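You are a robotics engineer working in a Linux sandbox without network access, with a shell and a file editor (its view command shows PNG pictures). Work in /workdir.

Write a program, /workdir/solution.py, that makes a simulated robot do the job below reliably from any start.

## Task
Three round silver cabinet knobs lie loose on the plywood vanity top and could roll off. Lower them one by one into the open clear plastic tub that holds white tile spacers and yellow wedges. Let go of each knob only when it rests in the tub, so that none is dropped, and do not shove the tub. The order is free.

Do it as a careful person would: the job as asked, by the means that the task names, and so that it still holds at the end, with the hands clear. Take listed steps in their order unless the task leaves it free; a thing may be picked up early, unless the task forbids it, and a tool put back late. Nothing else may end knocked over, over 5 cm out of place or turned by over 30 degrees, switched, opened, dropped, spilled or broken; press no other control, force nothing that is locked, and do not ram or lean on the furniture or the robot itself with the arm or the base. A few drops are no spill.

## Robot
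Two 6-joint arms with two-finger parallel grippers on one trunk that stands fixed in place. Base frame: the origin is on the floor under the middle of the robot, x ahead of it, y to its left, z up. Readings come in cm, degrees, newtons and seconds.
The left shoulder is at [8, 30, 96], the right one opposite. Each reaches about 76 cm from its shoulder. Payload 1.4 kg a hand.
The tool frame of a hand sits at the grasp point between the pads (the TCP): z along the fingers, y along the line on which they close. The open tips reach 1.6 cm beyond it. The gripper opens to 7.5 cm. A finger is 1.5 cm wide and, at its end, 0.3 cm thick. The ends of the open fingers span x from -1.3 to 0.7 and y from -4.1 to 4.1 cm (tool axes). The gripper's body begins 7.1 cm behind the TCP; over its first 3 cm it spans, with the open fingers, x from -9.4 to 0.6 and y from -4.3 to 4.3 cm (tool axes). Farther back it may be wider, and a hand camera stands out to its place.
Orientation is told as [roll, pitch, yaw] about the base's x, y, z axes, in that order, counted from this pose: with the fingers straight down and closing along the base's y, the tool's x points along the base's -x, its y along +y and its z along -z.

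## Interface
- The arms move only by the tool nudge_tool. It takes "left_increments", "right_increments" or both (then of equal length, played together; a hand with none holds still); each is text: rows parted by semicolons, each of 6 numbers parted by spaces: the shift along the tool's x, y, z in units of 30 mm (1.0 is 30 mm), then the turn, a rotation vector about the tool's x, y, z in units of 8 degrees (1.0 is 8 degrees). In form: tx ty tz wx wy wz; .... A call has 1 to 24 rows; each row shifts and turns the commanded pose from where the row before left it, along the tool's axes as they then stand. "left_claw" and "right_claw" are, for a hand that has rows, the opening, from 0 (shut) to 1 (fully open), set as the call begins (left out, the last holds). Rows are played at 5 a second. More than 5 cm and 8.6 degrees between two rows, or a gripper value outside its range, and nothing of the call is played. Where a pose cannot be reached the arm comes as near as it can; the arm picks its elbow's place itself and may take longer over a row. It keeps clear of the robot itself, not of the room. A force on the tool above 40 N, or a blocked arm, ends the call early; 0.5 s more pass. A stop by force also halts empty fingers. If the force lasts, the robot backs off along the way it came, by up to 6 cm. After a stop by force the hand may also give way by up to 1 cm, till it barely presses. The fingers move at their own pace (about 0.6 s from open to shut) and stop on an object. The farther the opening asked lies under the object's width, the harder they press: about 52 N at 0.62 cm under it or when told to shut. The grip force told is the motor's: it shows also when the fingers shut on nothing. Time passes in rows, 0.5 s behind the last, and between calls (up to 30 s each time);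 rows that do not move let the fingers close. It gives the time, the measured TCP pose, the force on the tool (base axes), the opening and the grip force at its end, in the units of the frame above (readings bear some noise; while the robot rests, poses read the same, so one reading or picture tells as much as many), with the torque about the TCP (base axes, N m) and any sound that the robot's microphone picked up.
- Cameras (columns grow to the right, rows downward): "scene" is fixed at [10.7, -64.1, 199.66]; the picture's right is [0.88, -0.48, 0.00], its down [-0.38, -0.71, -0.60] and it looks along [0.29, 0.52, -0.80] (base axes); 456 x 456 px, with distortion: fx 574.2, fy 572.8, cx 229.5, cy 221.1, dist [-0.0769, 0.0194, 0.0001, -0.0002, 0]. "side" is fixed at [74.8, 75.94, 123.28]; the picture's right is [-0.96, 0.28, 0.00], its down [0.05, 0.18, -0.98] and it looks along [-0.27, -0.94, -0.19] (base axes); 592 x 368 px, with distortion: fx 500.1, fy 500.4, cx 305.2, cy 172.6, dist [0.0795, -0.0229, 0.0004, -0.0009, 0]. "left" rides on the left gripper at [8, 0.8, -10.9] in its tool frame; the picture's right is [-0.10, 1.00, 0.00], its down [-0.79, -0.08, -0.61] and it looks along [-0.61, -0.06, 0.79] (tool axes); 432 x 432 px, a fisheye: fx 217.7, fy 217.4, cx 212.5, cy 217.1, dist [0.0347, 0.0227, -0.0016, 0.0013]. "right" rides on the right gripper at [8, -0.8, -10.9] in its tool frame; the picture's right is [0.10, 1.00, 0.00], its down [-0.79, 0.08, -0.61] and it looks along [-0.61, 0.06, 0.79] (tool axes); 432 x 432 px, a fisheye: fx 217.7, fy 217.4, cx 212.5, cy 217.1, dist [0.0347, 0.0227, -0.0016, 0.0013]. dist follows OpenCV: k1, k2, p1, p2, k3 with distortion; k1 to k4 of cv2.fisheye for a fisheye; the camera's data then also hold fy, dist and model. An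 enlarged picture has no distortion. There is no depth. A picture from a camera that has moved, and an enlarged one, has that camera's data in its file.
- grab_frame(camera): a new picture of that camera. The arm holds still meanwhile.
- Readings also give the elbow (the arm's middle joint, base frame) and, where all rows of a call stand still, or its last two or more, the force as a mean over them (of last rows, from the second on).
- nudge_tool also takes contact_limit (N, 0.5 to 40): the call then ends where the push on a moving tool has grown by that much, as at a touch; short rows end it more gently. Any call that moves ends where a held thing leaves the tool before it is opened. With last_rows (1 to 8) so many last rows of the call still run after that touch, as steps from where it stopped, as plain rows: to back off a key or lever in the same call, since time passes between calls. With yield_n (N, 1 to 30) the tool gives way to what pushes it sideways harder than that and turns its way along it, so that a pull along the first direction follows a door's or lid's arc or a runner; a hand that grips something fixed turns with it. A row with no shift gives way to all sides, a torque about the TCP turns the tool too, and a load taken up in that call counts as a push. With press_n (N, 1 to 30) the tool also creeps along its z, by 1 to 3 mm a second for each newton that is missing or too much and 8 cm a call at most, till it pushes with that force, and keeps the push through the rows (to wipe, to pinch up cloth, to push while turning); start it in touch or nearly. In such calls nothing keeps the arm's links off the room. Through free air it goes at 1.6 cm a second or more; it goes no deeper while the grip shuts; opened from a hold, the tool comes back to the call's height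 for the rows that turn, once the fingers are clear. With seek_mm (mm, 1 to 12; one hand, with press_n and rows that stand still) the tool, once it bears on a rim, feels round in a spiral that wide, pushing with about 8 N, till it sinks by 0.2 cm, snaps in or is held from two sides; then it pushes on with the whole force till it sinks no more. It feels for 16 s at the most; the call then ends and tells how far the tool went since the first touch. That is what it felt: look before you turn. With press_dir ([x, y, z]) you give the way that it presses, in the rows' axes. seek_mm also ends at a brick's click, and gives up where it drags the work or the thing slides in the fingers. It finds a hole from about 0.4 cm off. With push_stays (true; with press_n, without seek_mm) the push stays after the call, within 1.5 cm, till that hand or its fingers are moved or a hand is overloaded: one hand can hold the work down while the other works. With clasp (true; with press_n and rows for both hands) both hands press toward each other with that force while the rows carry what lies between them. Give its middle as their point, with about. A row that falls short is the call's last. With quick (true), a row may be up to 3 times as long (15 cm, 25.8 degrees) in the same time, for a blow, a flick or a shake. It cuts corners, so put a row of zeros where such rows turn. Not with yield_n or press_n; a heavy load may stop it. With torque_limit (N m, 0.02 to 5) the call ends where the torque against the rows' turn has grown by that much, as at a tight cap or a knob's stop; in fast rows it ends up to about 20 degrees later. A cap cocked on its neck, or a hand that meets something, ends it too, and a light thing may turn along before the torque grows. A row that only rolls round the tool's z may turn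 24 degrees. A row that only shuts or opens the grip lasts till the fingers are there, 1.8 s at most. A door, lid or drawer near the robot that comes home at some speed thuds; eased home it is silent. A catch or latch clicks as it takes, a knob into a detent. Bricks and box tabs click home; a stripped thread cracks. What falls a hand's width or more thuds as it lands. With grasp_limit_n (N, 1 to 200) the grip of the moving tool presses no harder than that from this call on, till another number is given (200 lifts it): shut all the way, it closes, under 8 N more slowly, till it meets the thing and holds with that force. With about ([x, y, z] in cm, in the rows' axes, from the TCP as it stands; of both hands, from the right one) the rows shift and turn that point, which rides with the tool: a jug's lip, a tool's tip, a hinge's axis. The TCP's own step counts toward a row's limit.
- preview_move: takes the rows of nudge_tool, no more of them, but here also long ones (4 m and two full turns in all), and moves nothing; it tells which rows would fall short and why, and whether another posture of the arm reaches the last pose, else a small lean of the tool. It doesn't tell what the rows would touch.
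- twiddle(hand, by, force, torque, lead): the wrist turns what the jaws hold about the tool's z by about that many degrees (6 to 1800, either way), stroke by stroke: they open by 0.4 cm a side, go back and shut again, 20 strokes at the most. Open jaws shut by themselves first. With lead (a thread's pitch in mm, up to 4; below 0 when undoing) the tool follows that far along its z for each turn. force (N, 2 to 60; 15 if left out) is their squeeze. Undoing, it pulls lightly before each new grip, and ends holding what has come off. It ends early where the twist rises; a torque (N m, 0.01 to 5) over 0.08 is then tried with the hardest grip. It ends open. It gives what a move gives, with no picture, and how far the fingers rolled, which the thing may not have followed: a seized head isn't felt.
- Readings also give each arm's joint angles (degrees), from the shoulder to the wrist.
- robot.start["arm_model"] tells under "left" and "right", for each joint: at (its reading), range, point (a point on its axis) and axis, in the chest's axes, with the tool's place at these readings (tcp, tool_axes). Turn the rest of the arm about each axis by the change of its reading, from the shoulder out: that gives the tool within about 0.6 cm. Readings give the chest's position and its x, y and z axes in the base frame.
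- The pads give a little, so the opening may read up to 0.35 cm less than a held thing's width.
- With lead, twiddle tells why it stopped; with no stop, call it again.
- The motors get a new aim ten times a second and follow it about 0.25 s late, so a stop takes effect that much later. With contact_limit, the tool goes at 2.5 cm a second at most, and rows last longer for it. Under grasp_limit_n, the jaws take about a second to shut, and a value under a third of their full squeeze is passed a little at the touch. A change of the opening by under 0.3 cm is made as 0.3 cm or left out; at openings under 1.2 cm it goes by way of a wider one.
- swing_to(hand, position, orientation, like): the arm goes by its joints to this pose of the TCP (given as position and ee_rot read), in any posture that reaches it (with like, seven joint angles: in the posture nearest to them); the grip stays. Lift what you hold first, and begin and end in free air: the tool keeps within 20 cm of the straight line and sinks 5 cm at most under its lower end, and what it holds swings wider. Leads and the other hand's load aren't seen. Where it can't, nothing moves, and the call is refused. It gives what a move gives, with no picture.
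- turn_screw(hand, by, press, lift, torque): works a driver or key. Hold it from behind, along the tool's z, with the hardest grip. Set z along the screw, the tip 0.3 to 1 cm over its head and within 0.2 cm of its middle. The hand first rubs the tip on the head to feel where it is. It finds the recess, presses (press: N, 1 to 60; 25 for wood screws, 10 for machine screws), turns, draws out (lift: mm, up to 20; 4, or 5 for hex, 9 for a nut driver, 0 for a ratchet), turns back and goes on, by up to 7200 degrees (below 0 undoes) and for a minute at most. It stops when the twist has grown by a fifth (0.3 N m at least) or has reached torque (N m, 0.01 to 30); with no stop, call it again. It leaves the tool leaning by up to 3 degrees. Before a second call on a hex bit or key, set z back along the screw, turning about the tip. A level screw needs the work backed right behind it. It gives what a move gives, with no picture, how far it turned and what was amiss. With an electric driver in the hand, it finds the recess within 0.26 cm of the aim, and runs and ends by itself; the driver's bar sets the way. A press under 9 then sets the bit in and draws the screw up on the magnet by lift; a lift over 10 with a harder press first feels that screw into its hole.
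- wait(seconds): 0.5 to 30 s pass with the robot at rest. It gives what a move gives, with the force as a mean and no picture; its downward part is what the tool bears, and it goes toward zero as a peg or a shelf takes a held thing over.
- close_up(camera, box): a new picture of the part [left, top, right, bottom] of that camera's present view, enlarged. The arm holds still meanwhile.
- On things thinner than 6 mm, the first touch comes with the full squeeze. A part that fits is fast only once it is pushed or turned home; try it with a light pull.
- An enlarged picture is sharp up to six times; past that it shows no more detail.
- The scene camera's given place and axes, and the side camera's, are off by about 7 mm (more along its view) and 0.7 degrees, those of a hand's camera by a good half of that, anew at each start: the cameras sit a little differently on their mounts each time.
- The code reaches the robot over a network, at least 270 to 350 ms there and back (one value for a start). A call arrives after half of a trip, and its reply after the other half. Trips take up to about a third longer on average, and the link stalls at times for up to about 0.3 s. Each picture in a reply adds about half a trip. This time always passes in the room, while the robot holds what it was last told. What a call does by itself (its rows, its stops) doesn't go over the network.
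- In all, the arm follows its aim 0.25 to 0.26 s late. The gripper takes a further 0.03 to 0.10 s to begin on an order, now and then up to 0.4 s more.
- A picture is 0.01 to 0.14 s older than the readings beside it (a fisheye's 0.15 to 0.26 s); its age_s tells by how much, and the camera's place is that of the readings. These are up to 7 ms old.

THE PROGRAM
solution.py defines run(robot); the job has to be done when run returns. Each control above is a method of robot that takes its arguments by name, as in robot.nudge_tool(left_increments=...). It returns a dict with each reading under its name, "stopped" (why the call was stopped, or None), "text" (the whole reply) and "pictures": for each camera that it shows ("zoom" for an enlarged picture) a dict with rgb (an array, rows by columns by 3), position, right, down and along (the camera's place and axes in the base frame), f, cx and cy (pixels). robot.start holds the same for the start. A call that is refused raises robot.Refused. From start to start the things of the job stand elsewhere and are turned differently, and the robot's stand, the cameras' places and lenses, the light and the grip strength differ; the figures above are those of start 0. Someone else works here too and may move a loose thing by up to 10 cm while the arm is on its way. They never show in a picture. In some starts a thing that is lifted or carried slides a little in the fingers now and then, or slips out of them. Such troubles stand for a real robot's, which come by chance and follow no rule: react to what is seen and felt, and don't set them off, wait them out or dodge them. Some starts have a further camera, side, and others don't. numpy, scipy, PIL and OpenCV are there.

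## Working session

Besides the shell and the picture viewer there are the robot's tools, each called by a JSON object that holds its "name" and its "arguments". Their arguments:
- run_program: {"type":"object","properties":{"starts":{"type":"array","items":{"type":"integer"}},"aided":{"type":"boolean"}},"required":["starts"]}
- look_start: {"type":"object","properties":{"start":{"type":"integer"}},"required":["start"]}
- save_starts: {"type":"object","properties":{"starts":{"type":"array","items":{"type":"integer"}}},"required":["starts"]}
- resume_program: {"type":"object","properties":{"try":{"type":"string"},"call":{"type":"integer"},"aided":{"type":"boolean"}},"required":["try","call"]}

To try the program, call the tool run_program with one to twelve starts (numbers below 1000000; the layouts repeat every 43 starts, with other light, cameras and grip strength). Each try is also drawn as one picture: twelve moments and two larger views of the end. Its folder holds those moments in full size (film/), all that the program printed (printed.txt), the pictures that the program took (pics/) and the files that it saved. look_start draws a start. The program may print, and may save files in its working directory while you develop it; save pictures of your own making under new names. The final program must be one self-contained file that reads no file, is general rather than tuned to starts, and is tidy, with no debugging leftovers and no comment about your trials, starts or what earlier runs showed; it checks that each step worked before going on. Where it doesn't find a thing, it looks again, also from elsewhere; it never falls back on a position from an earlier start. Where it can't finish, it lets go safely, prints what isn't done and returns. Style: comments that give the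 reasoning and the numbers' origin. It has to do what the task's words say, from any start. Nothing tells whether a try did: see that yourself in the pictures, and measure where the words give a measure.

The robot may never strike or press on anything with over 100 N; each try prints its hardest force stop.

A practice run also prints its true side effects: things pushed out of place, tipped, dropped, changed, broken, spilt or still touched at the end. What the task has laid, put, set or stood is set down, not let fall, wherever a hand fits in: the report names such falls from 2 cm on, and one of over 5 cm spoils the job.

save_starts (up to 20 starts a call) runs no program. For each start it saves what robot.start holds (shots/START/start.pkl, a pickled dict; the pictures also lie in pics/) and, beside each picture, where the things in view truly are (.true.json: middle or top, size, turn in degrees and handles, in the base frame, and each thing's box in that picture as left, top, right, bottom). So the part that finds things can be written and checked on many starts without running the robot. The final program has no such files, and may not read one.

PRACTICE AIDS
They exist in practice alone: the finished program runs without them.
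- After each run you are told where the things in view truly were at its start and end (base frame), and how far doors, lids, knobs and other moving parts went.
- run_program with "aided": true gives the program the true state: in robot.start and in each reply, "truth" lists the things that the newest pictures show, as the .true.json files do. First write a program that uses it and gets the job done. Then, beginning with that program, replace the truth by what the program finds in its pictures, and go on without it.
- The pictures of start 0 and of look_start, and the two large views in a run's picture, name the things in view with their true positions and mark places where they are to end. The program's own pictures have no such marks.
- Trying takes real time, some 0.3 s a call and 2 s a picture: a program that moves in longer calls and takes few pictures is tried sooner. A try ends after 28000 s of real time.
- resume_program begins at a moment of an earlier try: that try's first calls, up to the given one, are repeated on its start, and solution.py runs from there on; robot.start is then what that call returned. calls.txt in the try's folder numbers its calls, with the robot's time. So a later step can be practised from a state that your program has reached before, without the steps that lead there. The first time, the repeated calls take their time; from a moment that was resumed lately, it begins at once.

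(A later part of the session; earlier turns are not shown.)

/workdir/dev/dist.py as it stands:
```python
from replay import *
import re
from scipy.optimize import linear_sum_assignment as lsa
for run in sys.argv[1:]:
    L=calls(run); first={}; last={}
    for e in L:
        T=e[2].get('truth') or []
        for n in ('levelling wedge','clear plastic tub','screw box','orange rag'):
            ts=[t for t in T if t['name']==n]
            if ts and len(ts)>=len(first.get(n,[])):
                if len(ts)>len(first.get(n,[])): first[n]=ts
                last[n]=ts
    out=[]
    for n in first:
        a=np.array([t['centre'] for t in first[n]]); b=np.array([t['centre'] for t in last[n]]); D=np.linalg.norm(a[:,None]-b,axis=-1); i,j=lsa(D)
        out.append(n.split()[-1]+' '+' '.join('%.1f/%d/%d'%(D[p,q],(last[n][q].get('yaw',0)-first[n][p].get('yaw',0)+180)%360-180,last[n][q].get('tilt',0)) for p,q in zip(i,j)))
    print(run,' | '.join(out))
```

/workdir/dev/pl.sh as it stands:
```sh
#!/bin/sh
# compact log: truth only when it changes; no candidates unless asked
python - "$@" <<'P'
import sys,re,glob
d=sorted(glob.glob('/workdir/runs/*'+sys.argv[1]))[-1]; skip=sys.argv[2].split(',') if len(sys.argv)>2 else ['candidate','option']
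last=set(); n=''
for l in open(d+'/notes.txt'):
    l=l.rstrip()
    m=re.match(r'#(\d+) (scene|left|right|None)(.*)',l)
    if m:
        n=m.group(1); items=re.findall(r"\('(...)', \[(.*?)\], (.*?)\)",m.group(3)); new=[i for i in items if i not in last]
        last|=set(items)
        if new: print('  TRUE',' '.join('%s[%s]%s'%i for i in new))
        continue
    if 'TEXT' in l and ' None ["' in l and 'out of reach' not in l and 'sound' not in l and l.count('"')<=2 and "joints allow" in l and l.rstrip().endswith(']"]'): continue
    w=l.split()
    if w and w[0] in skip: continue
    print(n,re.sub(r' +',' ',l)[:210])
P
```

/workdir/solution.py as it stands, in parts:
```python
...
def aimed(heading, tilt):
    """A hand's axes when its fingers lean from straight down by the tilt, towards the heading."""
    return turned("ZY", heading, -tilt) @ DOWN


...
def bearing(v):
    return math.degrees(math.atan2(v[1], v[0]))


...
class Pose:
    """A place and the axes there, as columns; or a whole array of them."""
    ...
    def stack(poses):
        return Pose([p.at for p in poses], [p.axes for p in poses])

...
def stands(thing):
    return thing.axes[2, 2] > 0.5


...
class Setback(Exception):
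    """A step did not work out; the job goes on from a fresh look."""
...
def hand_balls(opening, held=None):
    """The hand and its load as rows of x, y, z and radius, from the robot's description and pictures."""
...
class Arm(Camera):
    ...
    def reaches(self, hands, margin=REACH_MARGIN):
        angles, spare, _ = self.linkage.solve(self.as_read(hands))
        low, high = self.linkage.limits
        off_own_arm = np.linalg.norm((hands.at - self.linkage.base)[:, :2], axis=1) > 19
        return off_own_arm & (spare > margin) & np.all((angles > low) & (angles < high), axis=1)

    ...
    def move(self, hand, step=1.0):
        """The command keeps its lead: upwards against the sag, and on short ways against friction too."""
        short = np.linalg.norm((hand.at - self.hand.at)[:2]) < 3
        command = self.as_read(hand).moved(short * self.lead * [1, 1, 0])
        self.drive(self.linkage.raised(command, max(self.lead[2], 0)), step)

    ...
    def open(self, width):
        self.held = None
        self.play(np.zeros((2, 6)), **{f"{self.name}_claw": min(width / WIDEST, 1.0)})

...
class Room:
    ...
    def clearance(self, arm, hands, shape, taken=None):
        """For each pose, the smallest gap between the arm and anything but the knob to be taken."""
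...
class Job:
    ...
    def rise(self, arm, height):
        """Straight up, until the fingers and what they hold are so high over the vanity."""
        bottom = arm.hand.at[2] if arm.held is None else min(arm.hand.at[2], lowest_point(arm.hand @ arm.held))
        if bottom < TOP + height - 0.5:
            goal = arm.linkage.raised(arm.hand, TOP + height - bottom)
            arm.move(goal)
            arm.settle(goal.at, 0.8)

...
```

```bash
cd /workdir; dev/pl.sh 025_start14 lower,look,stayed,box,learnt | cut -c1-190; cat runs/025_start14/printed.txt
```

```text
  TRUE cab[62.2, -17.8, 93.7]7 cle[62.8, -15.2, 93.5]-5.0 cab[65.5, -15.4, 93.9]7 cab[17.7, -47.9, 97.8]72
3  tub scene <[ 63.12 -16.18 89.6 ] yaw-4 ax[ 0. -0.]> 0.36
4  candidate scene <[ 77.87 -11.55 91.22] h81 t69.4> 0.08
5  candidate scene <[ 77.27 -18.36 92.1 ] h-36 t0.0> 0.12
6  candidate scene <[ 51.6 -43.86 91.22] h168 t69.4> 0.21
  TRUE cab[17.7, -48.0, 97.8]72
7  candidate scene <[ 72.99 -33.62 91.22] h-80 t69.4> 0.10
8  candidate scene <[ 39.59 -41.06 91.22] h-141 t69.4> 0.17
9  candidate scene <[ 78.13 -28.57 91.22] h-50 t69.4> 0.06
10  candidate scene <[ 78.58 -40.2 91.22] h22 t69.4> 0.20
11  candidate scene <[71.64 -6.35 91.22] h-149 t69.4> 0.12
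12  candidate scene <[ 51.44 -40.46 91.22] h169 t69.4> 0.13
13  candidate scene <[64.21 19.31 91.22] h-20 t69.4> 0.13
13  via left <[ 38.64 14.8 116.6 ] h-25 t46.0>
  TRUE cab[17.7, -48.0, 97.9]72
17  candidate left <[64.71 18.79 89.6 ] yaw-0 ax[ 0. -0.]> 0.07
18  candidate left <[ 84.49 -13.41 91.22] h-9 t69.4> 0.11
19  candidate left <[83.87 34.44 91.22] h20 t69.4> 0.07
  TRUE cab[17.7, -48.1, 97.9]72
21  candidate left <[ 51.31 -35.2 91.22] h-151 t69.4> 0.15
22  candidate left <[71.71 41.52 91.22] h78 t69.4> 0.15
23  candidate left <[ 42.4 -50.36 91.22] h-147 t69.4> 0.14
24  candidate left <[84.17 29.22 91.22] h-30 t69.4> 0.22
25  candidate left <[ 72.62 -49.43 91.22] h-81 t69.4> 0.14
26  candidate left <[58.35 23.23 91.22] h0 t69.4> 0.20
27  candidate left <[65.61 -2.22 91.22] h-100 t69.4> 0.14
27  via left <[18.01 50.79 96.1 ] h60 t5.0>
27  via right <[ 38.64 -14.78 116.6 ] h25 t46.0>
  TRUE cab[37.5, -13.8, 118.2]111
32  candidate right <[78.48 1.1 91.22] h108 t69.4> 0.10
33  candidate right <[ 66.2 -17.39 89.6 ] yaw0 ax[0. 0.]> 0.48
34  candidate right <[ 59.53 -40.48 91.22] h75 t69.4> 0.05
35  candidate right <[ 75.77 -15.55 89.6 ] yaw0 ax[0. 0.]> 0.14
36  candidate right <[ 66.79 -41.58 91.22] h36 t69.4> 0.20
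37  candidate right <[78.49 1.03 91.22] h61 t69.4> 0.16
38  candidate right <[66.91 -9.74 91.22] h-0 t69.4> 0.21
39  candidate right <[39.07 -8.9 91.22] h18 t69.4> 0.09
40  candidate right <[40.19 53.94 91.22] h157 t69.4> 0.07
41  candidate right <[ 55.91 -23.5 91.22] h9 t69.4> 0.24
41  via right <[ 18.01 -50.77 96.1 ] h-60 t5.0>
41  via left <[ 41.46 36.26 116.6 ] h10 t46.0>
  TRUE cab[17.9, -47.8, 97.9]72
46  candidate left <[72.09 44.46 91.22] h-10 t69.4> 0.16
47  candidate left <[70.32 16.84 92.1 ] h-171 t0.0> 0.11
48  candidate left <[84.48 31.94 91.22] h10 t69.4> 0.10
49  candidate left <[ 85.51 -17.39 91.22] h180 t69.4> 0.18
50  candidate left <[78.22 41.08 91.22] h20 t69.4> 0.07
51  candidate left <[ 78.92 -18.02 89.6 ] yaw0 ax[0. 0.]> 0.15
52  candidate left <[ 77.36 -10.33 91.22] h-110 t69.4> 0.20
  TRUE cab[17.8, -47.9, 97.9]72
53  candidate left <[71.49 1.58 91.22] h-20 t69.4> 0.25
54  candidate left <[ 85.32 -25.64 91.22] h-60 t69.4> 0.16
55  candidate left <[73.1 27.46 91.22] h109 t69.4> 0.15
55  via left <[18.01 50.79 96.1 ] h60 t5.0>
55  via right <[ 41.46 -36.24 116.6 ] h-10 t46.0>
  TRUE cab[40.1, -34.5, 117.9]110
60  candidate right <[ 56.84 -45.17 91.22] h20 t69.4> 0.24
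  TRUE cab[40.1, -34.5, 117.9]111
61  candidate right <[85.57 6.97 91.22] h-100 t69.4> 0.09
62  candidate right <[ 62.68 -44.02 91.22] h74 t69.4> 0.07
  TRUE cab[40.1, -34.5, 118.0]111
63  candidate right <[ 78.58 -33.35 91.22] h-79 t69.4> 0.22
64  candidate right <[ 70.79 -35.85 91.22] h-21 t69.4> 0.13
65  candidate right <[ 81.05 -16.72 91.22] h30 t69.4> 0.10
66  candidate right <[ 83.97 -29.61 91.22] h-10 t69.4> 0.16
67  candidate right <[70.64 12.82 89.6 ] yaw-0 ax[ 0. -0.]> 0.18
68  candidate right <[70.4 -4.25 92.1 ] h-140 t0.0> 0.23
69  candidate right <[ 52.9 -20.09 89.6 ] yaw-0 ax[ 0. -0.]> 0.18
69  via right <[ 18.01 -50.77 96.1 ] h-60 t5.0>
69 >> 2 of 3 knobs were set down in the tub.
69 >> Not done: a knob is neither set down nor on the vanity. If it slipped, it may lie in the tub.
2 of 3 knobs were set down in the tub.
Not done: a knob is neither set down nor on the vanity. If it slipped, it may lie in the tub.
```

```bash
cd /workdir/dev; cat > x7.py <<'P'


_stow, _n = Job.stow, [0]
def _toppling_stow(self, arm):
    if stands(arm.hand @ arm.held) and _n[0] < 3:
        _n[0] += 1
        self.rise(arm, 6)
        h = arm.hand; tilt = math.degrees(math.acos(-h.axes[2, 2]))
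        goal = Pose(h.at, aimed(bearing(h.axes[:, 2]), tilt + 32))
        try:
            if arm.reaches(Pose.stack([goal]), 0)[0] and self.room.clearance(arm, Pose.stack([goal]), hand_balls(4.6))[0] > 1: arm.move(goal)
        finally:
            arm.open(4.6)
        raise Setback("TEST released over the vanity")
    _stow(self, arm)
Job.stow = _toppling_stow
P
cd ../src; cat [a-e]_*.py ../dev/x7.py z_dev.py > ../solution.py
```

```text
(no output)
```

{"name": "run_program", "arguments": {"starts": [9,14,19,5], "aided": true}}

```text
start 9: the program ran to its end; ended at 504 s after 339 calls; force stops 0; side effects: none; picture: runs/026_start9/film.png
truly, at the start (base frame, cm): cabinet knob middle [59.9, 15.5, 90.8], turned 156.0 degrees; clear plastic tub middle [63.0, -2.4, 93.5], turned -2.0 degrees; cabinet knob middle [49.8, -15.5, 90.8], turned -10.0 degrees; cabinet knob middle [41.1, 3.1, 90.8], turned -2.0 degrees; construction screw middle [45.9, -24.5, 90.4], turned -88.0 degrees; construction screw middle [45.9, -24.5, 91.2], turned 92.0 degrees; construction screw middle [45.9, -24.5, 92.0], turned -88.0 degrees; construction screw middle [45.9, -24.5, 92.8], turned 91.0 degrees; construction screw middle [47.0, -25.1, 90.4], turned 92.0 degrees; construction screw middle [45.9, -24.5, 93.6], turned -88.0 degrees; construction screw middle [47.0, -25.1, 91.2], turned -88.0 degrees; construction screw middle [47.0, -25.1, 92.0], turned 92.0 degrees; construction screw middle [47.0, -25.1, 92.8], turned -88.0 degrees; construction screw middle [47.0, -25.1, 93.6], turned 91.0 degrees; construction screw middle [48.0, -24.4, 90.4], turned -89.0 degrees; construction screw middle [48.0, -24.4, 91.2], turned 92.0 degrees
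truly, at the end (base frame, cm): cabinet knob middle [64.1, -4.5, 93.7], turned 122.0 degrees; clear plastic tub middle [63.0, -2.4, 93.5], turned -2.0 degrees; cabinet knob middle [67.0, -2.6, 94.0], turned 53.0 degrees; cabinet knob middle [65.0, 1.8, 93.8], turned 4.0 degrees; construction screw middle [45.9, -24.5, 93.6], turned -88.0 degrees; construction screw middle [45.9, -24.5, 92.8], turned 91.0 degrees; construction screw middle [45.9, -24.5, 92.0], turned -88.0 degrees; construction screw middle [45.9, -24.5, 91.2], turned 92.0 degrees; construction screw middle [47.0, -25.1, 93.6], turned 91.0 degrees; construction screw middle [47.0, -25.1, 92.8], turned -88.0 degrees; construction screw middle [45.9, -24.5, 90.4], turned -88.0 degrees; construction screw middle [47.0, -25.1, 92.0], turned 92.0 degrees; bit holder middle [48.6, -26.5, 94.7], turned -88.0 degrees; construction screw middle [47.0, -25.1, 91.2], turned -88.0 degrees; construction screw middle [47.0, -25.1, 90.4], turned 92.0 degrees; screw box middle [48.5, -24.7, 98.0], turned -88.0 degrees
truly, parts that move: left chest top drawer slides from 0 (shut) to 412 (open) mm: 0 at the start, 0 to 0 on the way, 0 at the end; screw box lid turns from 0 (shut) to 168 (open) degrees: -0 at the start, -0 to -0 on the way, -0 at the end
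Setback: TEST released over the vanity.
Setback: TEST released over the vanity.
Setback: TEST released over the vanity.
3 of 3 knobs were set down in the tub.

start 14: the program ran to its end; ended at 627 s after 407 calls; force stops 0; side effects: none; picture: runs/026_start14/film.png
truly, at the start (base frame, cm): cabinet knob middle [60.3, 14.8, 90.8], turned -42.0 degrees; clear plastic tub middle [62.8, -15.2, 93.5], turned -5.0 degrees; cabinet knob middle [48.2, 1.2, 90.8], turned 7.0 degrees; cabinet knob middle [47.1, 8.2, 90.8], turned 46.0 degrees; construction screw middle [45.9, -24.5, 90.4], turned -88.0 degrees; construction screw middle [45.9, -24.5, 91.2], turned 92.0 degrees; construction screw middle [45.9, -24.5, 92.0], turned -88.0 degrees; construction screw middle [45.9, -24.5, 92.8], turned 91.0 degrees; construction screw middle [47.0, -25.1, 90.4], turned 92.0 degrees; construction screw middle [45.9, -24.5, 93.6], turned -88.0 degrees; construction screw middle [47.0, -25.1, 91.2], turned -88.0 degrees; construction screw middle [47.0, -25.1, 92.0], turned 92.0 degrees; construction screw middle [47.0, -25.1, 92.8], turned -88.0 degrees; construction screw middle [47.0, -25.1, 93.6], turned 91.0 degrees; construction screw middle [48.0, -24.4, 90.4], turned -89.0 degrees; construction screw middle [48.0, -24.4, 91.2], turned 92.0 degrees
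truly, at the end (base frame, cm): cabinet knob middle [66.6, -15.5, 93.9], turned -76.0 degrees; clear plastic tub middle [62.8, -15.2, 93.5], turned -5.0 degrees; cabinet knob middle [63.6, -13.0, 93.6], turned -22.0 degrees; cabinet knob middle [62.4, -17.0, 93.6], turned 3.0 degrees; construction screw middle [45.9, -24.5, 93.6], turned -88.0 degrees; construction screw middle [45.9, -24.5, 92.8], turned 91.0 degrees; construction screw middle [45.9, -24.5, 92.0], turned -88.0 degrees; construction screw middle [45.9, -24.5, 91.2], turned 92.0 degrees; construction screw middle [47.0, -25.1, 93.6], turned 91.0 degrees; construction screw middle [45.9, -24.5, 90.4], turned -88.0 degrees; construction screw middle [47.0, -25.1, 92.8], turned -88.0 degrees; bit holder middle [48.6, -26.5, 94.7], turned -88.0 degrees; construction screw middle [47.0, -25.1, 92.0], turned 92.0 degrees; construction screw middle [47.0, -25.1, 91.2], turned -88.0 degrees; construction screw middle [47.0, -25.1, 90.4], turned 92.0 degrees; screw box middle [48.5, -24.7, 98.0], turned -88.0 degrees
truly, parts that move: left chest top drawer slides from 0 (shut) to 412 (open) mm: 0 at the start, 0 to 0 on the way, 0 at the end; screw box lid turns from 0 (shut) to 168 (open) degrees: -0 at the start, -0 to -0 on the way, -0 at the end
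Setback: TEST released over the vanity.
Setback: TEST released over the vanity.
Setback: TEST released over the vanity.
Setback: a knob slipped out of the fingers.
Setback: a knob slipped out of the fingers.
3 of 3 knobs were set down in the tub.

start 19: the program ran to its end; ended at 507 s after 346 calls; force stops 0; side effects: none; picture: runs/026_start19/film.png
truly, at the start (base frame, cm): cabinet knob middle [47.4, 18.4, 90.8], turned -32.0 degrees; clear plastic tub middle [64.3, 1.2, 93.5], turned -90.0 degrees; cabinet knob middle [47.4, 0.4, 90.8], turned 84.0 degrees; cabinet knob middle [62.9, 11.7, 90.8], turned -71.0 degrees; construction screw middle [50.9, -19.5, 90.4], turned -88.0 degrees; construction screw middle [50.9, -19.5, 91.2], turned 92.0 degrees; construction screw middle [50.9, -19.5, 92.0], turned -88.0 degrees; construction screw middle [52.0, -20.1, 90.4], turned 92.0 degrees; construction screw middle [50.9, -19.5, 92.8], turned 91.0 degrees; construction screw middle [52.0, -20.1, 91.2], turned -88.0 degrees; construction screw middle [52.0, -20.1, 92.0], turned 92.0 degrees; construction screw middle [50.9, -19.5, 93.6], turned -88.0 degrees; construction screw middle [52.0, -20.1, 92.8], turned -88.0 degrees; construction screw middle [52.0, -20.1, 93.6], turned 91.0 degrees; construction screw middle [53.0, -19.4, 90.4], turned -89.0 degrees; construction screw middle [53.0, -19.4, 91.2], turned 92.0 degrees
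truly, at the end (base frame, cm): cabinet knob middle [68.2, 2.8, 93.7], turned -18.0 degrees; clear plastic tub middle [64.3, 1.2, 93.5], turned -90.0 degrees; cabinet knob middle [67.5, -2.6, 93.5], turned 80.0 degrees; cabinet knob middle [63.8, 2.0, 93.5], turned -83.0 degrees; construction screw middle [50.9, -19.5, 93.6], turned -88.0 degrees; construction screw middle [50.9, -19.5, 92.8], turned 91.0 degrees; construction screw middle [50.9, -19.5, 92.0], turned -88.0 degrees; construction screw middle [50.9, -19.5, 91.2], turned 92.0 degrees; construction screw middle [52.0, -20.1, 93.6], turned 91.0 degrees; construction screw middle [50.9, -19.5, 90.4], turned -88.0 degrees; construction screw middle [52.0, -20.1, 92.8], turned -88.0 degrees
Setback: TEST released over the vanity.
Setback: TEST released over the vanity.
Setback: TEST released over the vanity.
Setback: a knob slipped out of the fingers.
Setback: a knob slipped out of the fingers.
Setback: a knob slipped out of the fingers.
3 of 3 knobs were set down in the tub.

start 5: the program ran to its end; ended at 519 s after 342 calls; force stops 0; side effects: none; picture: runs/026_start5/film.png
truly, at the start (base frame, cm): cabinet knob middle [41.7, 18.3, 90.8], turned 120.0 degrees; clear plastic tub middle [61.0, 1.3, 93.5], turned 163.0 degrees; cabinet knob middle [47.6, -1.6, 90.8], turned 155.0 degrees; cabinet knob middle [45.5, 24.5, 90.8], turned 164.0 degrees; construction screw middle [45.9, -14.5, 90.4], turned -88.0 degrees; construction screw middle [45.9, -14.5, 91.2], turned 92.0 degrees; construction screw middle [45.9, -14.5, 92.0], turned -88.0 degrees; construction screw middle [45.9, -14.5, 92.8], turned 91.0 degrees; construction screw middle [47.0, -15.1, 90.4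], turned 92.0 degrees; construction screw middle [47.0, -15.1, 91.2], turned -88.0 degrees; construction screw middle [45.9, -14.5, 93.6], turned -88.0 degrees; construction screw middle [47.0, -15.1, 92.0], turned 92.0 degrees; construction screw middle [47.0, -15.1, 92.8], turned -88.0 degrees; construction screw middle [47.0, -15.1, 93.6], turned 91.0 degrees; bit holder middle [48.6, -16.5, 94.7], turned -88.0 degrees; construction screw middle [48.0, -14.4, 90.4], turned -89.0 degrees
truly, at the end (base frame, cm): cabinet knob middle [66.6, 4.2, 93.3], turned 118.0 degrees; clear plastic tub middle [61.0, 1.3, 93.5], turned 163.0 degrees; cabinet knob middle [63.5, -4.3, 93.6], turned 153.0 degrees; cabinet knob middle [62.6, 0.8, 93.2], turned 142.0 degrees
truly, parts that move: screw box lid turns from 0 (shut) to 168 (open) degrees: -0 at the start, -0 to -0 on the way, -0 at the end; left chest top drawer slides from 0 (shut) to 412 (open) mm: 0 at the start, 0 to 0 on the way, 0 at the end
Setback: TEST released over the vanity.
Setback: TEST released over the vanity.
Setback: TEST released over the vanity.
Setback: the knob did not come to rest on the wedges.
Setback: the knob is not where it was.
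3 of 3 knobs were set down in the tub.
```

```bash
cd /workdir; for s in 9 14 19 5; do echo == $s; dev/pl.sh 026_start$s lower,look,stayed,box,learnt,ways,task,via,sight,tub,drop,mount,TRUE | grep -v "candidate.* ax\[" | cut -c1-150; done; cd dev; python dist.py 026_start9 026_start14 026_start19 026_start5
```

```text
== 9
  TRUE cab[59.9, 15.5, 90.8]0 cle[63.0, -2.4, 93.5]-2.0 cab[49.8, -15.5, 90.8]0 cab[41.1, 3.1, 90.8]0
14  pick left <[60.8 14.35 89.6 ] h-45 t35.0> 2.50
14  pick left <[60.8 14.35 89.6 ] h-45 t35.0> 2.50
19  pick left <[60.89 14.3 89.6 ] h-45 t35.0> 2.50
28  rim [-0.37 -0.11 -0.03] [-0.02 0.18 0.16] [-0.11 0.11 -0.98]
  TRUE cab[58.5, 14.0, 90.9]0
  TRUE cab[58.3, 13.8, 90.9]0
43  rim [-0.29 0.01 -0.09] [-0.04 0.03 0.16] [-0.15 0.2 -0.95]
  TRUE cab[56.6, 12.2, 90.8]0
  TRUE cab[56.2, 11.9, 90.9]0
64  rim [-0.22 -0.25 -0.09] [0.2 0.16 0.2 ] [-1.4 0.31 -0.9 ]
  TRUE cab[54.3, 9.9, 90.9]0
  TRUE cab[54.2, 9.9, 90.9]0
82  pick left <[ 50.64 -17.7 89.6 ] h-77 t47.5> 1.18
82  pick left <[ 50.64 -17.7 89.6 ] h-77 t47.5> 1.18
88  pick left <[ 50.62 -17.56 89.6 ] h-77 t47.5> 1.18
97  rim [-0.31 0.05 -0.06] [-0.09 0.18 0.13] [-0.12 0.13 -1.06]
97  shut 2.86
97  shut 2.81
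  TRUE cab[49.6, -15.3, 91.3]0
101  held [-0.35 -0.02 -0.02] 0.62 0.28 2.81
101 >> Setback: TEST released over the vanity.
  TRUE cab[50.6, -16.1, 90.8]0
112  pick right <[55.05 8.5 89.6 ] h38 t40.0> 2.50
117  pick right <[55.05 8.5 89.6 ] h38 t40.0> 2.50
120  pick right <[55.04 8.51 89.6 ] h38 t40.0> 2.50
127  rim [-0.31 0.02 -0. ] [-0.12 -0.12 0.2 ] [-0.07 -0.02 -0.69]
127  shut 3.04
127  shut 2.99
  TRUE cab[54.0, 9.9, 91.0]1
131  held [-0.28 0. -0.09] 0.84 0.36 2.99
131 >> Setback: TEST released over the vanity.
  TRUE cab[55.3, 11.2, 90.8]0
143  pick right <[41.58 1.54 89.6 ] h42 t40.0> 2.50
143  pick right <[41.58 1.54 89.6 ] h42 t40.0> 2.50
148  pick right <[41.59 1.55 89.6 ] h42 t40.0> 2.50
157  rim [-0.39 0.03 0.07] [-0.18 -0.21 0.21] [ 0.18 -0.27 -0.57]
157  shut 3.06
157  shut 3.02
  TRUE cab[41.2, 3.1, 92.4]2
162  held [-0.37 0.01 0.01] 0.85 0.45 3.02
162 >> Setback: TEST released over the vanity.
  TRUE cab[42.3, 4.6, 90.8]0
173  pick left <[ 51.53 -18.38 89.6 ] h-69 t50.0> 0.53
178  pick left <[ 51.53 -18.38 89.6 ] h-69 t50.0> 0.53
182  pick left <[ 51.53 -18.37 89.6 ] h-69 t50.0> 0.53
191  rim [-0.25 0.03 -0.14] [-0.07 0.1 0.12] [-0.24 -0.16 -1.3 ]
191  shut 2.92
191  shut 2.87
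  TRUE cab[50.8, -16.2, 92.8]1
196  held [-0.24 -0.02 -0.14] 0.26 0.37 2.88
  TRUE cab[57.6, -2.0, 101.9]13
199  held [-0.23 -0. -0.14] 0.39 0.43 2.87
  TRUE cab[67.1, -2.3, 101.8]16
  TRUE cab[66.5, -2.4, 99.1]14
  TRUE cab[66.7, -2.4, 97.7]12
213  held [-0.22 0. -0.16] 0.19 0.38 2.86
  TRUE cab[66.9, -2.6, 94.0]7
224  stowed <[68.16 -4.48 93.09] yaw59 ax[-11. 2.6]> <[68.14 -4.33 93.06] yaw0 ax[-7.5 0.7]> 0.50
234  pick right <[42.8 3.04 89.6 ] h42 t40.0> 2.50
234  pick right <[42.8 3.04 89.6 ] h42 t40.0> 2.50
239  pick right <[42.8 3.05 89.6 ] h42 t40.0> 2.50
246  rim [-0.33 -0.2 0.03] [-0.28 0.02 0.21] [ 0.2 -0.17 -0.62]
246  shut 2.94
246  shut 2.90
  TRUE cab[42.0, 4.7, 92.1]1
251  held [-0.24 0.01 -0.07] 0.03 0.40 2.89
  TRUE cab[57.9, -2.6, 101.8]17
255  held [-0.19 0.01 -0.12] 0.27 0.37 2.87
  TRUE cab[64.8, 1.4, 101.3]17
  TRUE cab[64.7, 1.5, 99.1]15
  TRUE cab[64.9, 1.6, 97.1]13
264  held [-0.52 -0.01 0.53] 13.94 0.38 2.87
  TRUE cab[65.0, 1.8, 93.8]7
275  stowed <[66.55 0.44 92.71] yaw-8 ax[1.1 2.4]> <[65.97 -0.03 93. ] yaw-0 ax[-8.2 -0.5]> 0.57
283  pick right <[56.23 9.84 89.6 ] h38 t45.0> 2.00
283  pick right <[56.23 9.84 89.6 ] h38 t45.0> 2.00
289  pick right <[56.13 9.75 89.6 ] h38 t42.5> 2.13
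296  rim [-0.22 0.11 -0.05] [-0.01 -0.15 0.21] [ 0.17 -0.28 -0.75]
296  shut 3.02
296  shut 2.98
  TRUE cab[55.2, 11.1, 91.0]0
300  held [-0.23 0. -0.08] 0.28 0.35 2.98
  TRUE cab[55.6, -4.5, 102.1]12
303  held [-0.23 -0. -0.08] 0.56 0.34 2.98
  TRUE cab[63.7, -3.6, 101.6]10
  TRUE cab[63.9, -4.2, 99.2]8
  TRUE cab[63.8, -4.3, 96.8]5
  TRUE cab[63.7, -4.3, 96.7]5
314  held [ 0.12 -0.02 -0.46] 15.95 0.31 2.94
  TRUE cab[64.1, -4.5, 93.7]9 cab[67.0, -2.6, 94.0]7
332  stowed <[64.62 -6.09 92.57] yaw-35 ax[10.9 0.4]> <[65.23 -6.16 92.78] yaw0 ax[-0.5 -8.3]> 0.50
339  candidate scene <[ 79.01 -20.29 91.22] h-60 t69.4> 0.12
339 >> 3 of 3 knobs were set down in the tub.
== 14
  TRUE cab[60.3, 14.8, 90.8]0 cle[62.8, -15.2, 93.5]-5.0 cab[48.2, 1.2, 90.8]0 cab[47.1, 8.2, 90.8]0
14  pick left <[60.2 14.26 89.6 ] h-45 t30.0> 2.50
14  pick left <[60.2 14.26 89.6 ] h-45 t30.0> 2.50
19  pick left <[60.14 14.36 89.6 ] h-45 t30.0> 2.50
31  rim [-0.38 0.06 -0.01] [-0.11 0.03 0.2 ] [ 0.03 -0.02 -0.37]
  TRUE cab[58.8, 13.2, 90.9]0
  TRUE cab[58.6, 13.0, 90.9]0
43  rim [-0.37 -0.03 -0.02] [-0.03 0.08 0.19] [ 0.02 -0.09 -0.63]
  TRUE cab[57.2, 11.3, 90.9]0
  TRUE cab[57.0, 11.2, 90.9]0
62  rim [-0.29 -0.14 -0.06] [0.11 0.09 0.2 ] [-0.75 -0.03 -1.36]
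  TRUE cab[56.3, 10.4, 90.9]0
  TRUE cab[55.9, 10.0, 90.9]0
79  pick right <[47.23 7.41 89.6 ] h42 t40.0> 2.50
79  pick right <[47.23 7.41 89.6 ] h42 t40.0> 2.50
85  pick right <[47.21 7.3 89.6 ] h42 t40.0> 2.50
92  rim [-0.38 -0.11 0.01] [-0.24 -0.08 0.17] [-0.08 0.01 -0.7 ]
92  shut 3.08
92  shut 3.04
  TRUE cab[46.9, 8.3, 92.2]1
97  held [-0.23 0.01 -0.13] 0.36 0.44 3.04
97 >> Setback: TEST released over the vanity.
  TRUE cab[49.2, 9.8, 90.8]0
108  pick right <[49.34 9.04 89.6 ] h42 t40.0> 2.50
108  pick right <[49.34 9.04 89.6 ] h42 t40.0> 2.50
115  pick right <[49.32 9.03 89.6 ] h42 t40.0> 2.50
128  rim [-0.36 -0.09 -0.04] [-0.19 -0.05 0.13] [-0.14 -0.09 -1.1 ]
128  shut 3.04
128  shut 3.00
  TRUE cab[49.1, 9.8, 92.2]1
133  held [-0.35 0.01 -0.06] 0.10 0.41 3.00
133 >> Setback: TEST released over the vanity.
  TRUE cab[51.4, 11.3, 90.8]0
145  pick right <[48.36 0.37 89.6 ] h36 t40.0> 2.50
145  pick right <[48.36 0.37 89.6 ] h36 t40.0> 2.50
152  pick right <[48.36 0.36 89.6 ] h36 t40.0> 2.50
159  rim [-0.32 -0.08 -0.06] [-0.16 -0.01 0.14] [-0.27 -0.05 -0.94]
159  shut 2.92
159  shut 2.89
  TRUE cab[48.2, 1.3, 92.2]1
163  held [-0.34 0.01 -0.05] 0.39 0.37 2.89
163 >> Setback: TEST released over the vanity.
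  TRUE cab[48.8, 1.5, 90.8]0
175  pick right <[51.53 10.56 89.6 ] h19 t40.0> 2.38
175  pick right <[51.53 10.56 89.6 ] h19 t40.0> 2.38
181  pick right <[51.5 10.52 89.6 ] h19 t40.0> 2.39
189  rim [-0.48 -0.11 0.07] [-0.36 -0. 0.15] [ 0.03 -0.12 -0.83]
189  shut 2.96
189  shut 2.85
  TRUE cab[51.9, 11.6, 92.8]4
195  held [-0.53 -0.06 0.23] 3.34 0.39 2.85
195 #196 TEXT 297.6 stopped in row 5 (right hand): the held thing left the tool; the commanded pose is now the measured one ['stopped in row 5 (right 
195 >> Setback: a knob slipped out of the fingers.
  TRUE cab[53.7, 7.1, 90.8]0
204  pick right <[53.8 6.33 89.6 ] h37 t40.0> 2.50
204  pick right <[53.8 6.33 89.6 ] h37 t40.0> 2.50
211  pick right <[53.77 6.34 89.6 ] h37 t40.0> 2.50
219  other <[54.15 6.3 89.5 ] yaw-0 ax[0.1 0. ]> 0.30 0.30
219  rim [-0.31 -0.19 -0.09] [-0.2 0.09 0.14] [ 0.24 -0.21 -0.76]
219  shut 3.04
219  shut 3.00
  TRUE cab[53.5, 7.1, 91.0]0
223  held [-0.02 0.01 -0.39] 15.89 0.29 3.00
  TRUE cab[55.8, -11.1, 102.4]2
228  held [-0.25 -0.01 -0.13] 16.17 0.38 3.00
  TRUE cab[61.9, -17.0, 101.9]3
  TRUE cab[62.4, -16.9, 99.0]4
  TRUE cab[62.0, -17.0, 95.9]6
238  held [-0.26 -0. -0.11] 0.04 0.43 3.00
  TRUE cab[62.3, -16.9, 93.7]7
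250  stowed <[ 62.29 -17.79 92.51] yaw-44 ax[ 3.5 -0.4]> <[ 62.51 -17.85 92.78] yaw0 ax[ 2.6 -0.5]> 0.56
260  pick right <[55.98 9.31 89.6 ] h38 t45.0> 2.00
260  pick right <[55.98 9.31 89.6 ] h38 t45.0> 2.00
267  pick right <[55.89 9.26 89.6 ] h38 t42.5> 2.46
283  rim [-0.07 -0.1 -0.28] [0.08 0.19 0.15] [-0.29 -0.01 -0.19]
283  shut 3.00
283  shut 2.81
  TRUE cab[55.5, 9.7, 91.3]6
288  held [ 0.18 -0.06 -0.29] 6.17 0.30 2.81
288 #289 TEXT 443.0 stopped in row 4 (right hand): the held thing left the tool; the commanded pose is now the measured one ['stopped in row 4 (right 
288 >> Setback: a knob slipped out of the fingers.
  TRUE cab[54.9, 9.4, 90.8]0
297  pick right <[54.97 8.68 89.6 ] h38 t40.0> 2.50
297  pick right <[54.97 8.68 89.6 ] h38 t40.0> 2.50
304  pick right <[54.96 8.66 89.6 ] h38 t40.0> 2.50
312  rim [-0.37 -0.04 -0.02] [-0.18 -0.09 0.15] [-0.08 -0.07 -0.74]
312  shut 2.89
312  shut 2.85
  TRUE cab[54.8, 9.5, 91.2]0
316  held [-0.02 -0.01 -0.39] 17.77 0.36 2.85
  TRUE cab[59.5, -9.4, 102.2]10
319  held [ 0.01 -0.02 -0.42] 0.60 0.41 2.85
  TRUE cab[66.2, -15.5, 101.9]11
  TRUE cab[65.7, -15.7, 99.1]8
  TRUE cab[66.1, -15.6, 97.2]6
329  held [-0. -0. -0.4] 0.48 0.28 2.85
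  TRUE cab[66.4, -15.6, 93.9]7 cab[62.4, -17.0, 93.6]7
345  stowed <[ 66.01 -16.46 92.93] yaw-45 ax[12.8 -1.7]> <[ 66.66 -16.52 93.13] yaw0 ax[-8.2 1.2]> 0.52
353  pick right <[48.95 0.7 89.6 ] h36 t40.0> 2.50
353  pick right <[48.95 0.7 89.6 ] h36 t40.0> 2.50
359  pick right <[48.89 0.71 89.6 ] h36 t40.0> 2.50
367  rim [-0.36 0. -0.02] [-0.15 -0.11 0.15] [-0.06 0.15 -0.39]
367  shut 2.92
367  shut 2.89
  TRUE cab[48.8, 1.6, 91.3]0
371  held [-0.33 0.02 -0.02] 15.38 0.34 2.89
  TRUE cab[55.9, -8.0, 101.3]3
375  held [-0.33 0. -0.06] 15.43 0.37 2.89
  TRUE cab[63.3, -13.1, 101.6]4
  TRUE cab[63.3, -13.1, 99.1]3
  TRUE cab[63.2, -13.2, 97.4]2
385  held [-0.33 0.01 -0.05] 0.10 0.36 2.85
  TRUE cab[66.6, -15.5, 93.9]7 cab[63.6, -13.0, 93.6]7
399  stowed <[ 63.52 -13.8 92.51] yaw-32 ax[ 0.9 -0.5]> <[ 63.56 -13.92 92.65] yaw-0 ax[3.9 5.2]> 0.53
407 >> 3 of 3 knobs were set down in the tub.
== 19
  TRUE cab[47.4, 18.4, 90.8]0 cle[64.3, 1.2, 93.5]-90.0 cab[47.4, 0.4, 90.8]0 cab[62.9, 11.7, 90.8]0
14  pick left <[47.98 17.03 89.6 ] h-17 t40.0> 2.50
14  pick left <[47.98 17.03 89.6 ] h-17 t40.0> 2.50
18  pick left <[47.94 17.04 89.6 ] h-17 t40.0> 2.50
29  rim [-0.25 -0.04 -0.13] [-0.03 0.05 0.14] [-0.15 0.09 -0.65]
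29  shut 2.91
29  shut 2.86
  TRUE cab[47.5, 18.3, 92.4]2
33  held [-0.29 0.01 -0.09] 0.11 0.37 2.86
33 >> Setback: TEST released over the vanity.
  TRUE cab[50.0, 17.8, 90.8]0
42  pick right <[48.02 -1.03 89.6 ] h35 t40.0> 2.50
42  pick right <[48.02 -1.03 89.6 ] h35 t40.0> 2.50
48  pick right <[47.98 -1.06 89.6 ] h35 t40.0> 2.50
60  rim [-0.19 0.05 -0.04] [-0.01 -0.07 0.25] [-0.06 0.1 -0.46]
60  shut 3.07
60  shut 3.02
  TRUE cab[47.5, 0.5, 92.4]2
65  held [-0.24 0.01 -0.04] 0.73 0.42 3.02
65 >> Setback: TEST released over the vanity.
  TRUE cab[49.5, 1.4, 90.8]0
76  pick right <[50.12 -0.04 89.6 ] h34 t40.0> 2.50
76  pick right <[50.12 -0.04 89.6 ] h34 t40.0> 2.50
82  pick right <[50.12 -0.05 89.6 ] h34 t40.0> 2.50
89  rim [-0.28 -0.07 -0.09] [-0.1 0.01 0.15] [-0.14 0.05 -0.55]
89  shut 3.07
89  shut 3.02
  TRUE cab[49.5, 1.5, 92.3]1
94  held [-0.28 0.02 -0.12] 0.94 0.41 3.02
94 >> Setback: TEST released over the vanity.
  TRUE cab[50.1, 2.1, 90.8]0
107  pick left <[63.57 10.27 89.6 ] h-64 t47.5> 0.65
111  pick left <[63.56 10.26 89.6 ] h-71 t47.5> 0.98
115  pick left <[63.55 10.26 89.6 ] h-71 t47.5> 0.98
127  rim [-0.23 -0.1 -0.14] [0.07 0.11 0.14] [-0.29 0.21 -0.82]
127  shut 3.07
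127  shut 3.04
  TRUE cab[62.7, 11.7, 91.3]0
132  held [-0.24 -0.01 -0.14] 0.05 0.38 3.04
132 #133 TEXT 195.2 stopped in row 7 (left hand): the held thing left the tool; the commanded pose is now the measured one ['stopped in row 7 (left ha
132 >> Setback: a knob slipped out of the fingers.
  TRUE cab[68.8, 14.7, 90.7]109
141  candidate scene <[79.2 -4.1 91.22] h-138 t69.4> 0.12
142  candidate scene <[70.51 13.8 91.22] h-158 t69.4> 0.39
142  pick left <[70.16 13.66 90.08] h-7 t45.0> 0.58
142  pick left <[70.16 13.66 90.08] h-7 t45.0> 0.58
147  pick left <[70.16 13.66 90.08] h-7 t45.0> 0.64
155  rim [-0.88 0.16 -0.73] [-0.13 -0.15 -0.15] [-0.06 -0.08 -0.5 ]
155  shut 2.86
155  shut 2.81
  TRUE cab[68.6, 14.7, 91.2]109
159  held [-0.88 0.11 -0.66] 2.25 0.52 2.81
159 #160 TEXT 238.6 stopped in row 4 (left hand): the held thing left the tool; the commanded pose is now the measured one ['stopped in row 4 (left ha
159 >> Setback: a knob slipped out of the fingers.
  TRUE cab[66.8, 14.9, 90.7]109
167  candidate scene <[68.51 13.64 91.22] h-176 t69.4> 0.37
167  pick left <[68.05 13.62 90.08] h0 t42.5> 1.71
167  pick left <[68.05 13.62 90.08] h0 t42.5> 1.71
171  pick left <[68.05 13.62 90.08] h0 t42.5> 1.73
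178  rim [-0.89 0.24 -0.75] [-0.05 -0.24 -0.15] [-0.13 0.13 -0.07]
178  shut 2.86
178  shut 2.83
  TRUE cab[66.7, 14.7, 90.8]110
182  held [-0.91 0.01 -0.78] 2.21 0.44 2.83
  TRUE cab[55.2, 3.1, 101.6]122
186  held [-0.86 0.01 -0.84] 0.49 0.42 2.83
  TRUE cab[63.6, 1.3, 101.4]123
  TRUE cab[63.4, 2.0, 98.3]119
  TRUE cab[63.5, 1.9, 96.8]117
197  held [-0.84 0.01 -0.85] 0.26 0.39 2.83
  TRUE cab[63.7, 2.0, 93.5]101
208  stowed <[65.12 0.41 94.55] h174 t64.6> <[65.42 0.63 94.17] h-180 t77.9> 0.41
217  pick left <[50.58 16.4 89.6 ] h-17 t40.0> 2.50
217  pick left <[50.58 16.4 89.6 ] h-17 t40.0> 2.50
221  pick left <[50.57 16.38 89.6 ] h-17 t40.0> 2.50
231  rim [-0.33 0.06 -0.02] [-0.18 -0.01 0.17] [-0.14 0.03 0.04]
231  shut 2.94
231  shut 2.89
  TRUE cab[50.8, 17.5, 90.8]0
236  held [ 0.35 -0.65 -0.88] 1.67 0.13 1.69
236 #237 TEXT 348.1 stopped in row 1 (left hand): the held thing left the tool; the commanded pose is now the measured one ['stopped in row 1 (left ha
236 >> Setback: a knob slipped out of the fingers.
  TRUE cab[50.8, 17.5, 90.9]0
244  pick left <[50.73 0.76 89.6 ] h-33 t40.0> 2.50
244  pick left <[50.73 0.76 89.6 ] h-33 t40.0> 2.50
249  pick left <[50.72 0.77 89.6 ] h-33 t40.0> 2.50
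256  rim [-0.3 0.11 -0.06] [-0.16 -0.03 0.16] [ 0.01 0.07 -0.61]
256  shut 2.86
256  shut 2.81
  TRUE cab[49.9, 2.0, 92.1]1
261  held [-0.16 -0.02 -0.22] 15.78 0.41 2.81
  TRUE cab[58.3, 2.6, 101.8]18
265  held [ 0.11 0.01 -0.54] 2.62 0.38 2.81
  TRUE cab[65.7, -2.0, 101.5]20
  TRUE cab[65.4, -2.1, 99.4]17
  TRUE cab[65.4, -2.1, 97.0]15
  TRUE cab[65.4, -2.1, 96.9]15
274  held [-0.27 -0.01 -0.04] 16.32 0.28 2.81
  TRUE cab[67.5, -2.6, 93.5]69 cab[63.8, 1.9, 93.5]102
285  stowed <[66.41 -3.84 93.26] yaw-3 ax[-9.5 6.6]> <[67.63 -3.84 93.6 ] h-179 t70.3> 0.31
293  pick left <[51.41 16.1 89.6 ] h-17 t40.0> 2.50
293  pick left <[51.41 16.1 89.6 ] h-17 t40.0> 2.50
297  pick left <[51.42 16.1 89.6 ] h-17 t40.0> 2.50
306  rim [-0.35 -0.07 -0. ] [-0.17 0.13 0.17] [-0.02 0.08 -0.45]
306  shut 2.86
306  shut 2.81
  TRUE cab[50.8, 17.5, 92.1]1
311  held [-0.34 0.01 -0.04] 0.38 0.38 2.81
  TRUE cab[59.4, 3.1, 101.5]21
315  held [-0.33 -0.01 0.11] 14.03 0.39 2.81
  TRUE cab[66.7, 1.9, 101.9]25
  TRUE cab[67.2, 3.1, 98.5]20
  TRUE cab[67.4, 3.1, 96.6]19
325  held [-0.6 -0.02 0.49] 2.12 0.33 2.81
  TRUE cab[68.2, 2.8, 93.7]12 cab[63.8, 2.0, 93.5]101
338  stowed <[69.12 1.45 93.01] yaw20 ax[-6.6 -0.1]> <[69.1 1.53 92.61] yaw0 ax[ 5.6 -3.4]> 0.32
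346  candidate scene <[77.36 -2.47 91.22] h-111 t69.4> 0.11
346 >> 3 of 3 knobs were set down in the tub.
== 5
  TRUE cab[41.7, 18.3, 90.8]0 cle[61.0, 1.3, 93.5]163.0 cab[47.6, -1.6, 90.8]0 cab[45.5, 24.5, 90.8]0
14  candidate scene <[77.46 17.24 91.22] h-88 t69.4> 0.09
15  candidate scene <[40.41 53.29 91.22] h150 t69.4> 0.18
16  candidate scene <[48.07 -0.99 91.22] h141 t69.4> 0.17
18  candidate scene <[79.09 25.98 91.22] h70 t69.4> 0.19
19  candidate scene <[ 77.31 -20.1 91.22] h128 t69.4> 0.16
20  candidate scene <[79.58 -9.11 92.1 ] h-27 t0.0> 0.11
21  candidate scene <[73.13 26.04 91.22] h-91 t69.4> 0.07
24  candidate left <[84.76 36.13 91.22] h9 t69.4> 0.16
25  pick left <[46.62 26.45 89.6 ] h-5 t40.0> 2.50
25  pick left <[46.62 26.45 89.6 ] h-5 t40.0> 2.50
30  pick left <[46.79 26.31 89.6 ] h-5 t40.0> 2.50
42  rim [-0.19 -0.09 -0.18] [0.05 0.09 0.14] [-0.16 0. -0.57]
42  shut 2.92
42  shut 2.89
  TRUE cab[45.5, 24.6, 92.5]2
46  held [-0.55 -0.04 0.24] 6.03 0.38 2.89
46 >> Setback: TEST released over the vanity.
  TRUE cab[46.8, 24.2, 90.8]0
56  candidate scene <[40.45 53.22 91.22] h150 t69.4> 0.19
57  candidate scene <[78.91 26.05 91.22] h60 t69.4> 0.23
58  candidate scene <[48.08 -1. 91.22] h140 t69.4> 0.16
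60  candidate scene <[ 77.3 -20.1 91.22] h129 t69.4> 0.16
61  candidate scene <[79.58 -9.12 92.1 ] h0 t0.0> 0.10
62  candidate scene <[72.53 26. 91.22] h-79 t69.4> 0.07
62  pick left <[42.73 20.04 89.6 ] h-15 t40.0> 2.50
62  pick left <[42.73 20.04 89.6 ] h-15 t40.0> 2.50
66  pick left <[42.76 20.01 89.6 ] h-15 t40.0> 2.50
77  rim [-0.08 -0.06 -0.3 ] [0.21 0. 0.12] [-0.98 0.43 -0.86]
77  shut 3.06
77  shut 2.98
  TRUE cab[41.8, 18.3, 92.9]5
83  held [ 0.05 -0.05 -0.28] 3.58 0.50 2.89
83 >> Setback: TEST released over the vanity.
  TRUE cab[43.9, 18.6, 90.8]0
92  candidate scene <[77.5 17.26 91.22] h-89 t69.4> 0.08
93  candidate scene <[40.41 53.27 91.22] h150 t69.4> 0.18
95  candidate scene <[48.07 -1. 91.22] h141 t69.4> 0.17
96  candidate scene <[79.14 25.94 91.22] h90 t69.4> 0.19
97  candidate scene <[ 77.31 -20.1 91.22] h128 t69.4> 0.15
98  candidate scene <[79.56 -9.11 92.1 ] h-43 t0.0> 0.09
99  candidate scene <[72.51 25.96 91.22] h-80 t69.4> 0.08
99  pick left <[44.92 20.32 89.6 ] h-14 t40.0> 2.50
99  pick left <[44.92 20.32 89.6 ] h-14 t40.0> 2.50
103  pick left <[44.93 20.3 89.6 ] h-14 t40.0> 2.50
114  rim [-0.12 0.06 -0.26] [ 0.13 -0.09 0.13] [-0.73 0.44 -0.77]
114  shut 2.89
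114  shut 2.86
  TRUE cab[43.4, 18.8, 92.5]2
119  held [-0.09 0.02 -0.28] 0.22 0.35 2.86
119 >> Setback: TEST released over the vanity.
  TRUE cab[45.8, 18.4, 90.8]0
129  candidate scene <[77.48 17.25 91.22] h-89 t69.4> 0.08
130  candidate scene <[40.41 53.31 91.22] h150 t69.4> 0.20
131  candidate scene <[79.11 26.05 91.22] h61 t69.4> 0.22
133  candidate scene <[48.07 -1. 91.22] h141 t69.4> 0.18
134  candidate scene <[ 77.32 -20.08 91.22] h128 t69.4> 0.17
135  candidate scene <[79.58 -9.12 92.1 ] h-22 t0.0> 0.11
136  candidate scene <[72.17 25.91 91.22] h-71 t69.4> 0.07
136  pick left <[45.02 1.21 89.6 ] h-36 t40.0> 2.50
136  pick left <[45.02 1.21 89.6 ] h-36 t40.0> 2.50
140  pick left <[48.59 0.39 89.6 ] h-35 t42.5> 2.46
142  pick left <[49.21 0.71 89.6 ] h-27 t42.5> 2.42
150  rim [-0.24 -0.14 -0.15] [0.02 0.14 0.13] [ 0.03 0.16 -0.61]
150  shut 3.07
150  shut 3.03
  TRUE cab[47.6, -1.3, 92.3]1
155  held [-0.22 -0. -0.17] 0.12 0.38 3.03
  TRUE cab[52.8, 2.7, 102.0]11
158  held [-0.22 0. -0.17] 0.25 0.36 3.03
  TRUE cab[61.5, 0.2, 102.5]15
  TRUE cab[61.3, 0.3, 101.8]14
  TRUE cab[61.8, 0.9, 98.4]10
  TRUE cab[61.6, 1.1, 96.1]7
  TRUE cab[61.6, 1.2, 96.0]7
169  held [-0.23 0.01 -0.17] 0.20 0.31 3.03
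169 >> Setback: the knob did not come to rest on the wedges.
  TRUE cab[48.5, -1.1, 95.1]3
  TRUE cab[55.8, 1.9, 101.7]19
186  held [-0.19 0.01 -0.2 ] 0.68 0.40 3.03
  TRUE cab[62.6, -3.0, 102.9]20
  TRUE cab[62.5, -2.9, 102.4]20
  TRUE cab[62.8, -3.0, 98.8]18
  TRUE cab[63.1, -2.6, 96.8]16
198  held [-0.18 0. -0.21] 0.18 0.36 3.03
  TRUE cab[63.3, -2.6, 93.9]7
214  stowed <[64.45 -1.54 93. ] yaw-8 ax[-12.3 8.1]> <[64.32 -1.56 92.81] yaw0 ax[-7.8 1.4]> 0.51
224  pick left <[47.99 26.2 89.6 ] h-5 t40.0> 2.50
224  pick left <[47.99 26.2 89.6 ] h-5 t40.0> 2.50
  TRUE cab[51.5, 17.9, 90.9]0
227  other <[49.91 27.98 93.73] h170 t69.3> 0.04 0.05
227 >> Setback: the knob is not where it was.
233  pick left <[52.76 19.73 89.6 ] h-12 t40.0> 2.50
233  pick left <[52.76 19.73 89.6 ] h-12 t40.0> 2.50
237  pick left <[52.59 19.65 89.6 ] h-13 t40.0> 2.50
246  other <[52.92 19.65 89.64] yaw0 ax[-0.3 1.4]> 0.33 0.33
246  rim [-0.41 0.11 0.02] [-0.27 -0.05 0.15] [ 0.38 -0.07 -0.02]
246  shut 2.94
246  shut 2.90
  TRUE cab[51.6, 17.8, 92.5]2
251  held [-0.21 -0.01 -0.15] 1.41 0.38 2.90
  TRUE cab[56.2, 3.8, 102.6]23
255  held [-0.17 -0. -0.18] 0.33 0.36 2.89
  TRUE cab[61.4, 0.5, 101.4]16
  TRUE cab[61.2, 0.6, 100.6]15
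  TRUE cab[62.3, 0.9, 98.9]15
  TRUE cab[62.1, 1.1, 95.8]14
267  held [-0.15 -0. -0.21] 0.23 0.34 2.87
  TRUE cab[63.5, -4.3, 93.6]56 cab[62.6, 0.8, 93.2]7
280  stowed <[63.91 2.26 92.67] yaw-13 ax[-13.5 5.1]> <[63.86 2.12 92.02] yaw0 ax[ 3.7 -2.4]> 0.45
289  pick left <[46.89 20.17 89.6 ] h-14 t40.0> 2.50
289  pick left <[46.89 20.17 89.6 ] h-14 t40.0> 2.50
293  pick left <[46.85 20.17 89.6 ] h-14 t40.0> 2.50
302  rim [-0.34 -0.02 -0.04] [-0.15 0.06 0.15] [ 0.5 -0.06 -0.09]
302  shut 2.90
302  shut 2.87
  TRUE cab[46.0, 18.5, 92.6]2
307  held [-0.18 0.02 -0.21] 0.05 0.38 2.87
  TRUE cab[56.0, 4.0, 102.7]25
311  held [-0.25 -0.01 0.05] 14.48 0.35 2.87
  TRUE cab[65.0, 2.8, 102.0]27
  TRUE cab[65.3, 2.6, 98.3]24
  TRUE cab[65.4, 3.4, 96.7]22
320  held [-0.69 -0.03 0.62] 1.74 0.36 2.87
  TRUE cab[66.6, 4.2, 93.3]11
333  stowed <[68.22 4.27 93.34] yaw8 ax[-8.9 1.2]> <[67.81 4.75 92.22] yaw-0 ax[5.2 6.7]> 0.52
342  candidate scene <[77.42 17.23 91.22] h-88 t69.4> 0.08
342 >> 3 of 3 knobs were set down in the tub.
026_start9 tub 0.0/0/0 | box 0.0/0/0 | rag 0.0/0/0 | wedge 0.2/0/0 0.0/0/0 0.0/0/0 0.2/0/0 0.0/0/0
026_start14 tub 0.0/0/0 | box 0.0/0/0 | rag 0.0/0/0 | wedge 0.5/0/0 0.0/0/0 0.0/0/0 0.0/0/0 0.0/0/0
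026_start19 tub 0.0/0/0 | box 0.0/0/0 | wedge 0.1/1/0 0.0/0/0 0.0/0/0 0.0/0/0 0.1/2/0
026_start5 tub 0.0/0/0 | box 0.0/0/0 | wedge 0.2/3/0 1.0/-1/0 0.5/0/0 0.1/0/0 0.0/1/0 | rag 0.0/0/0
```

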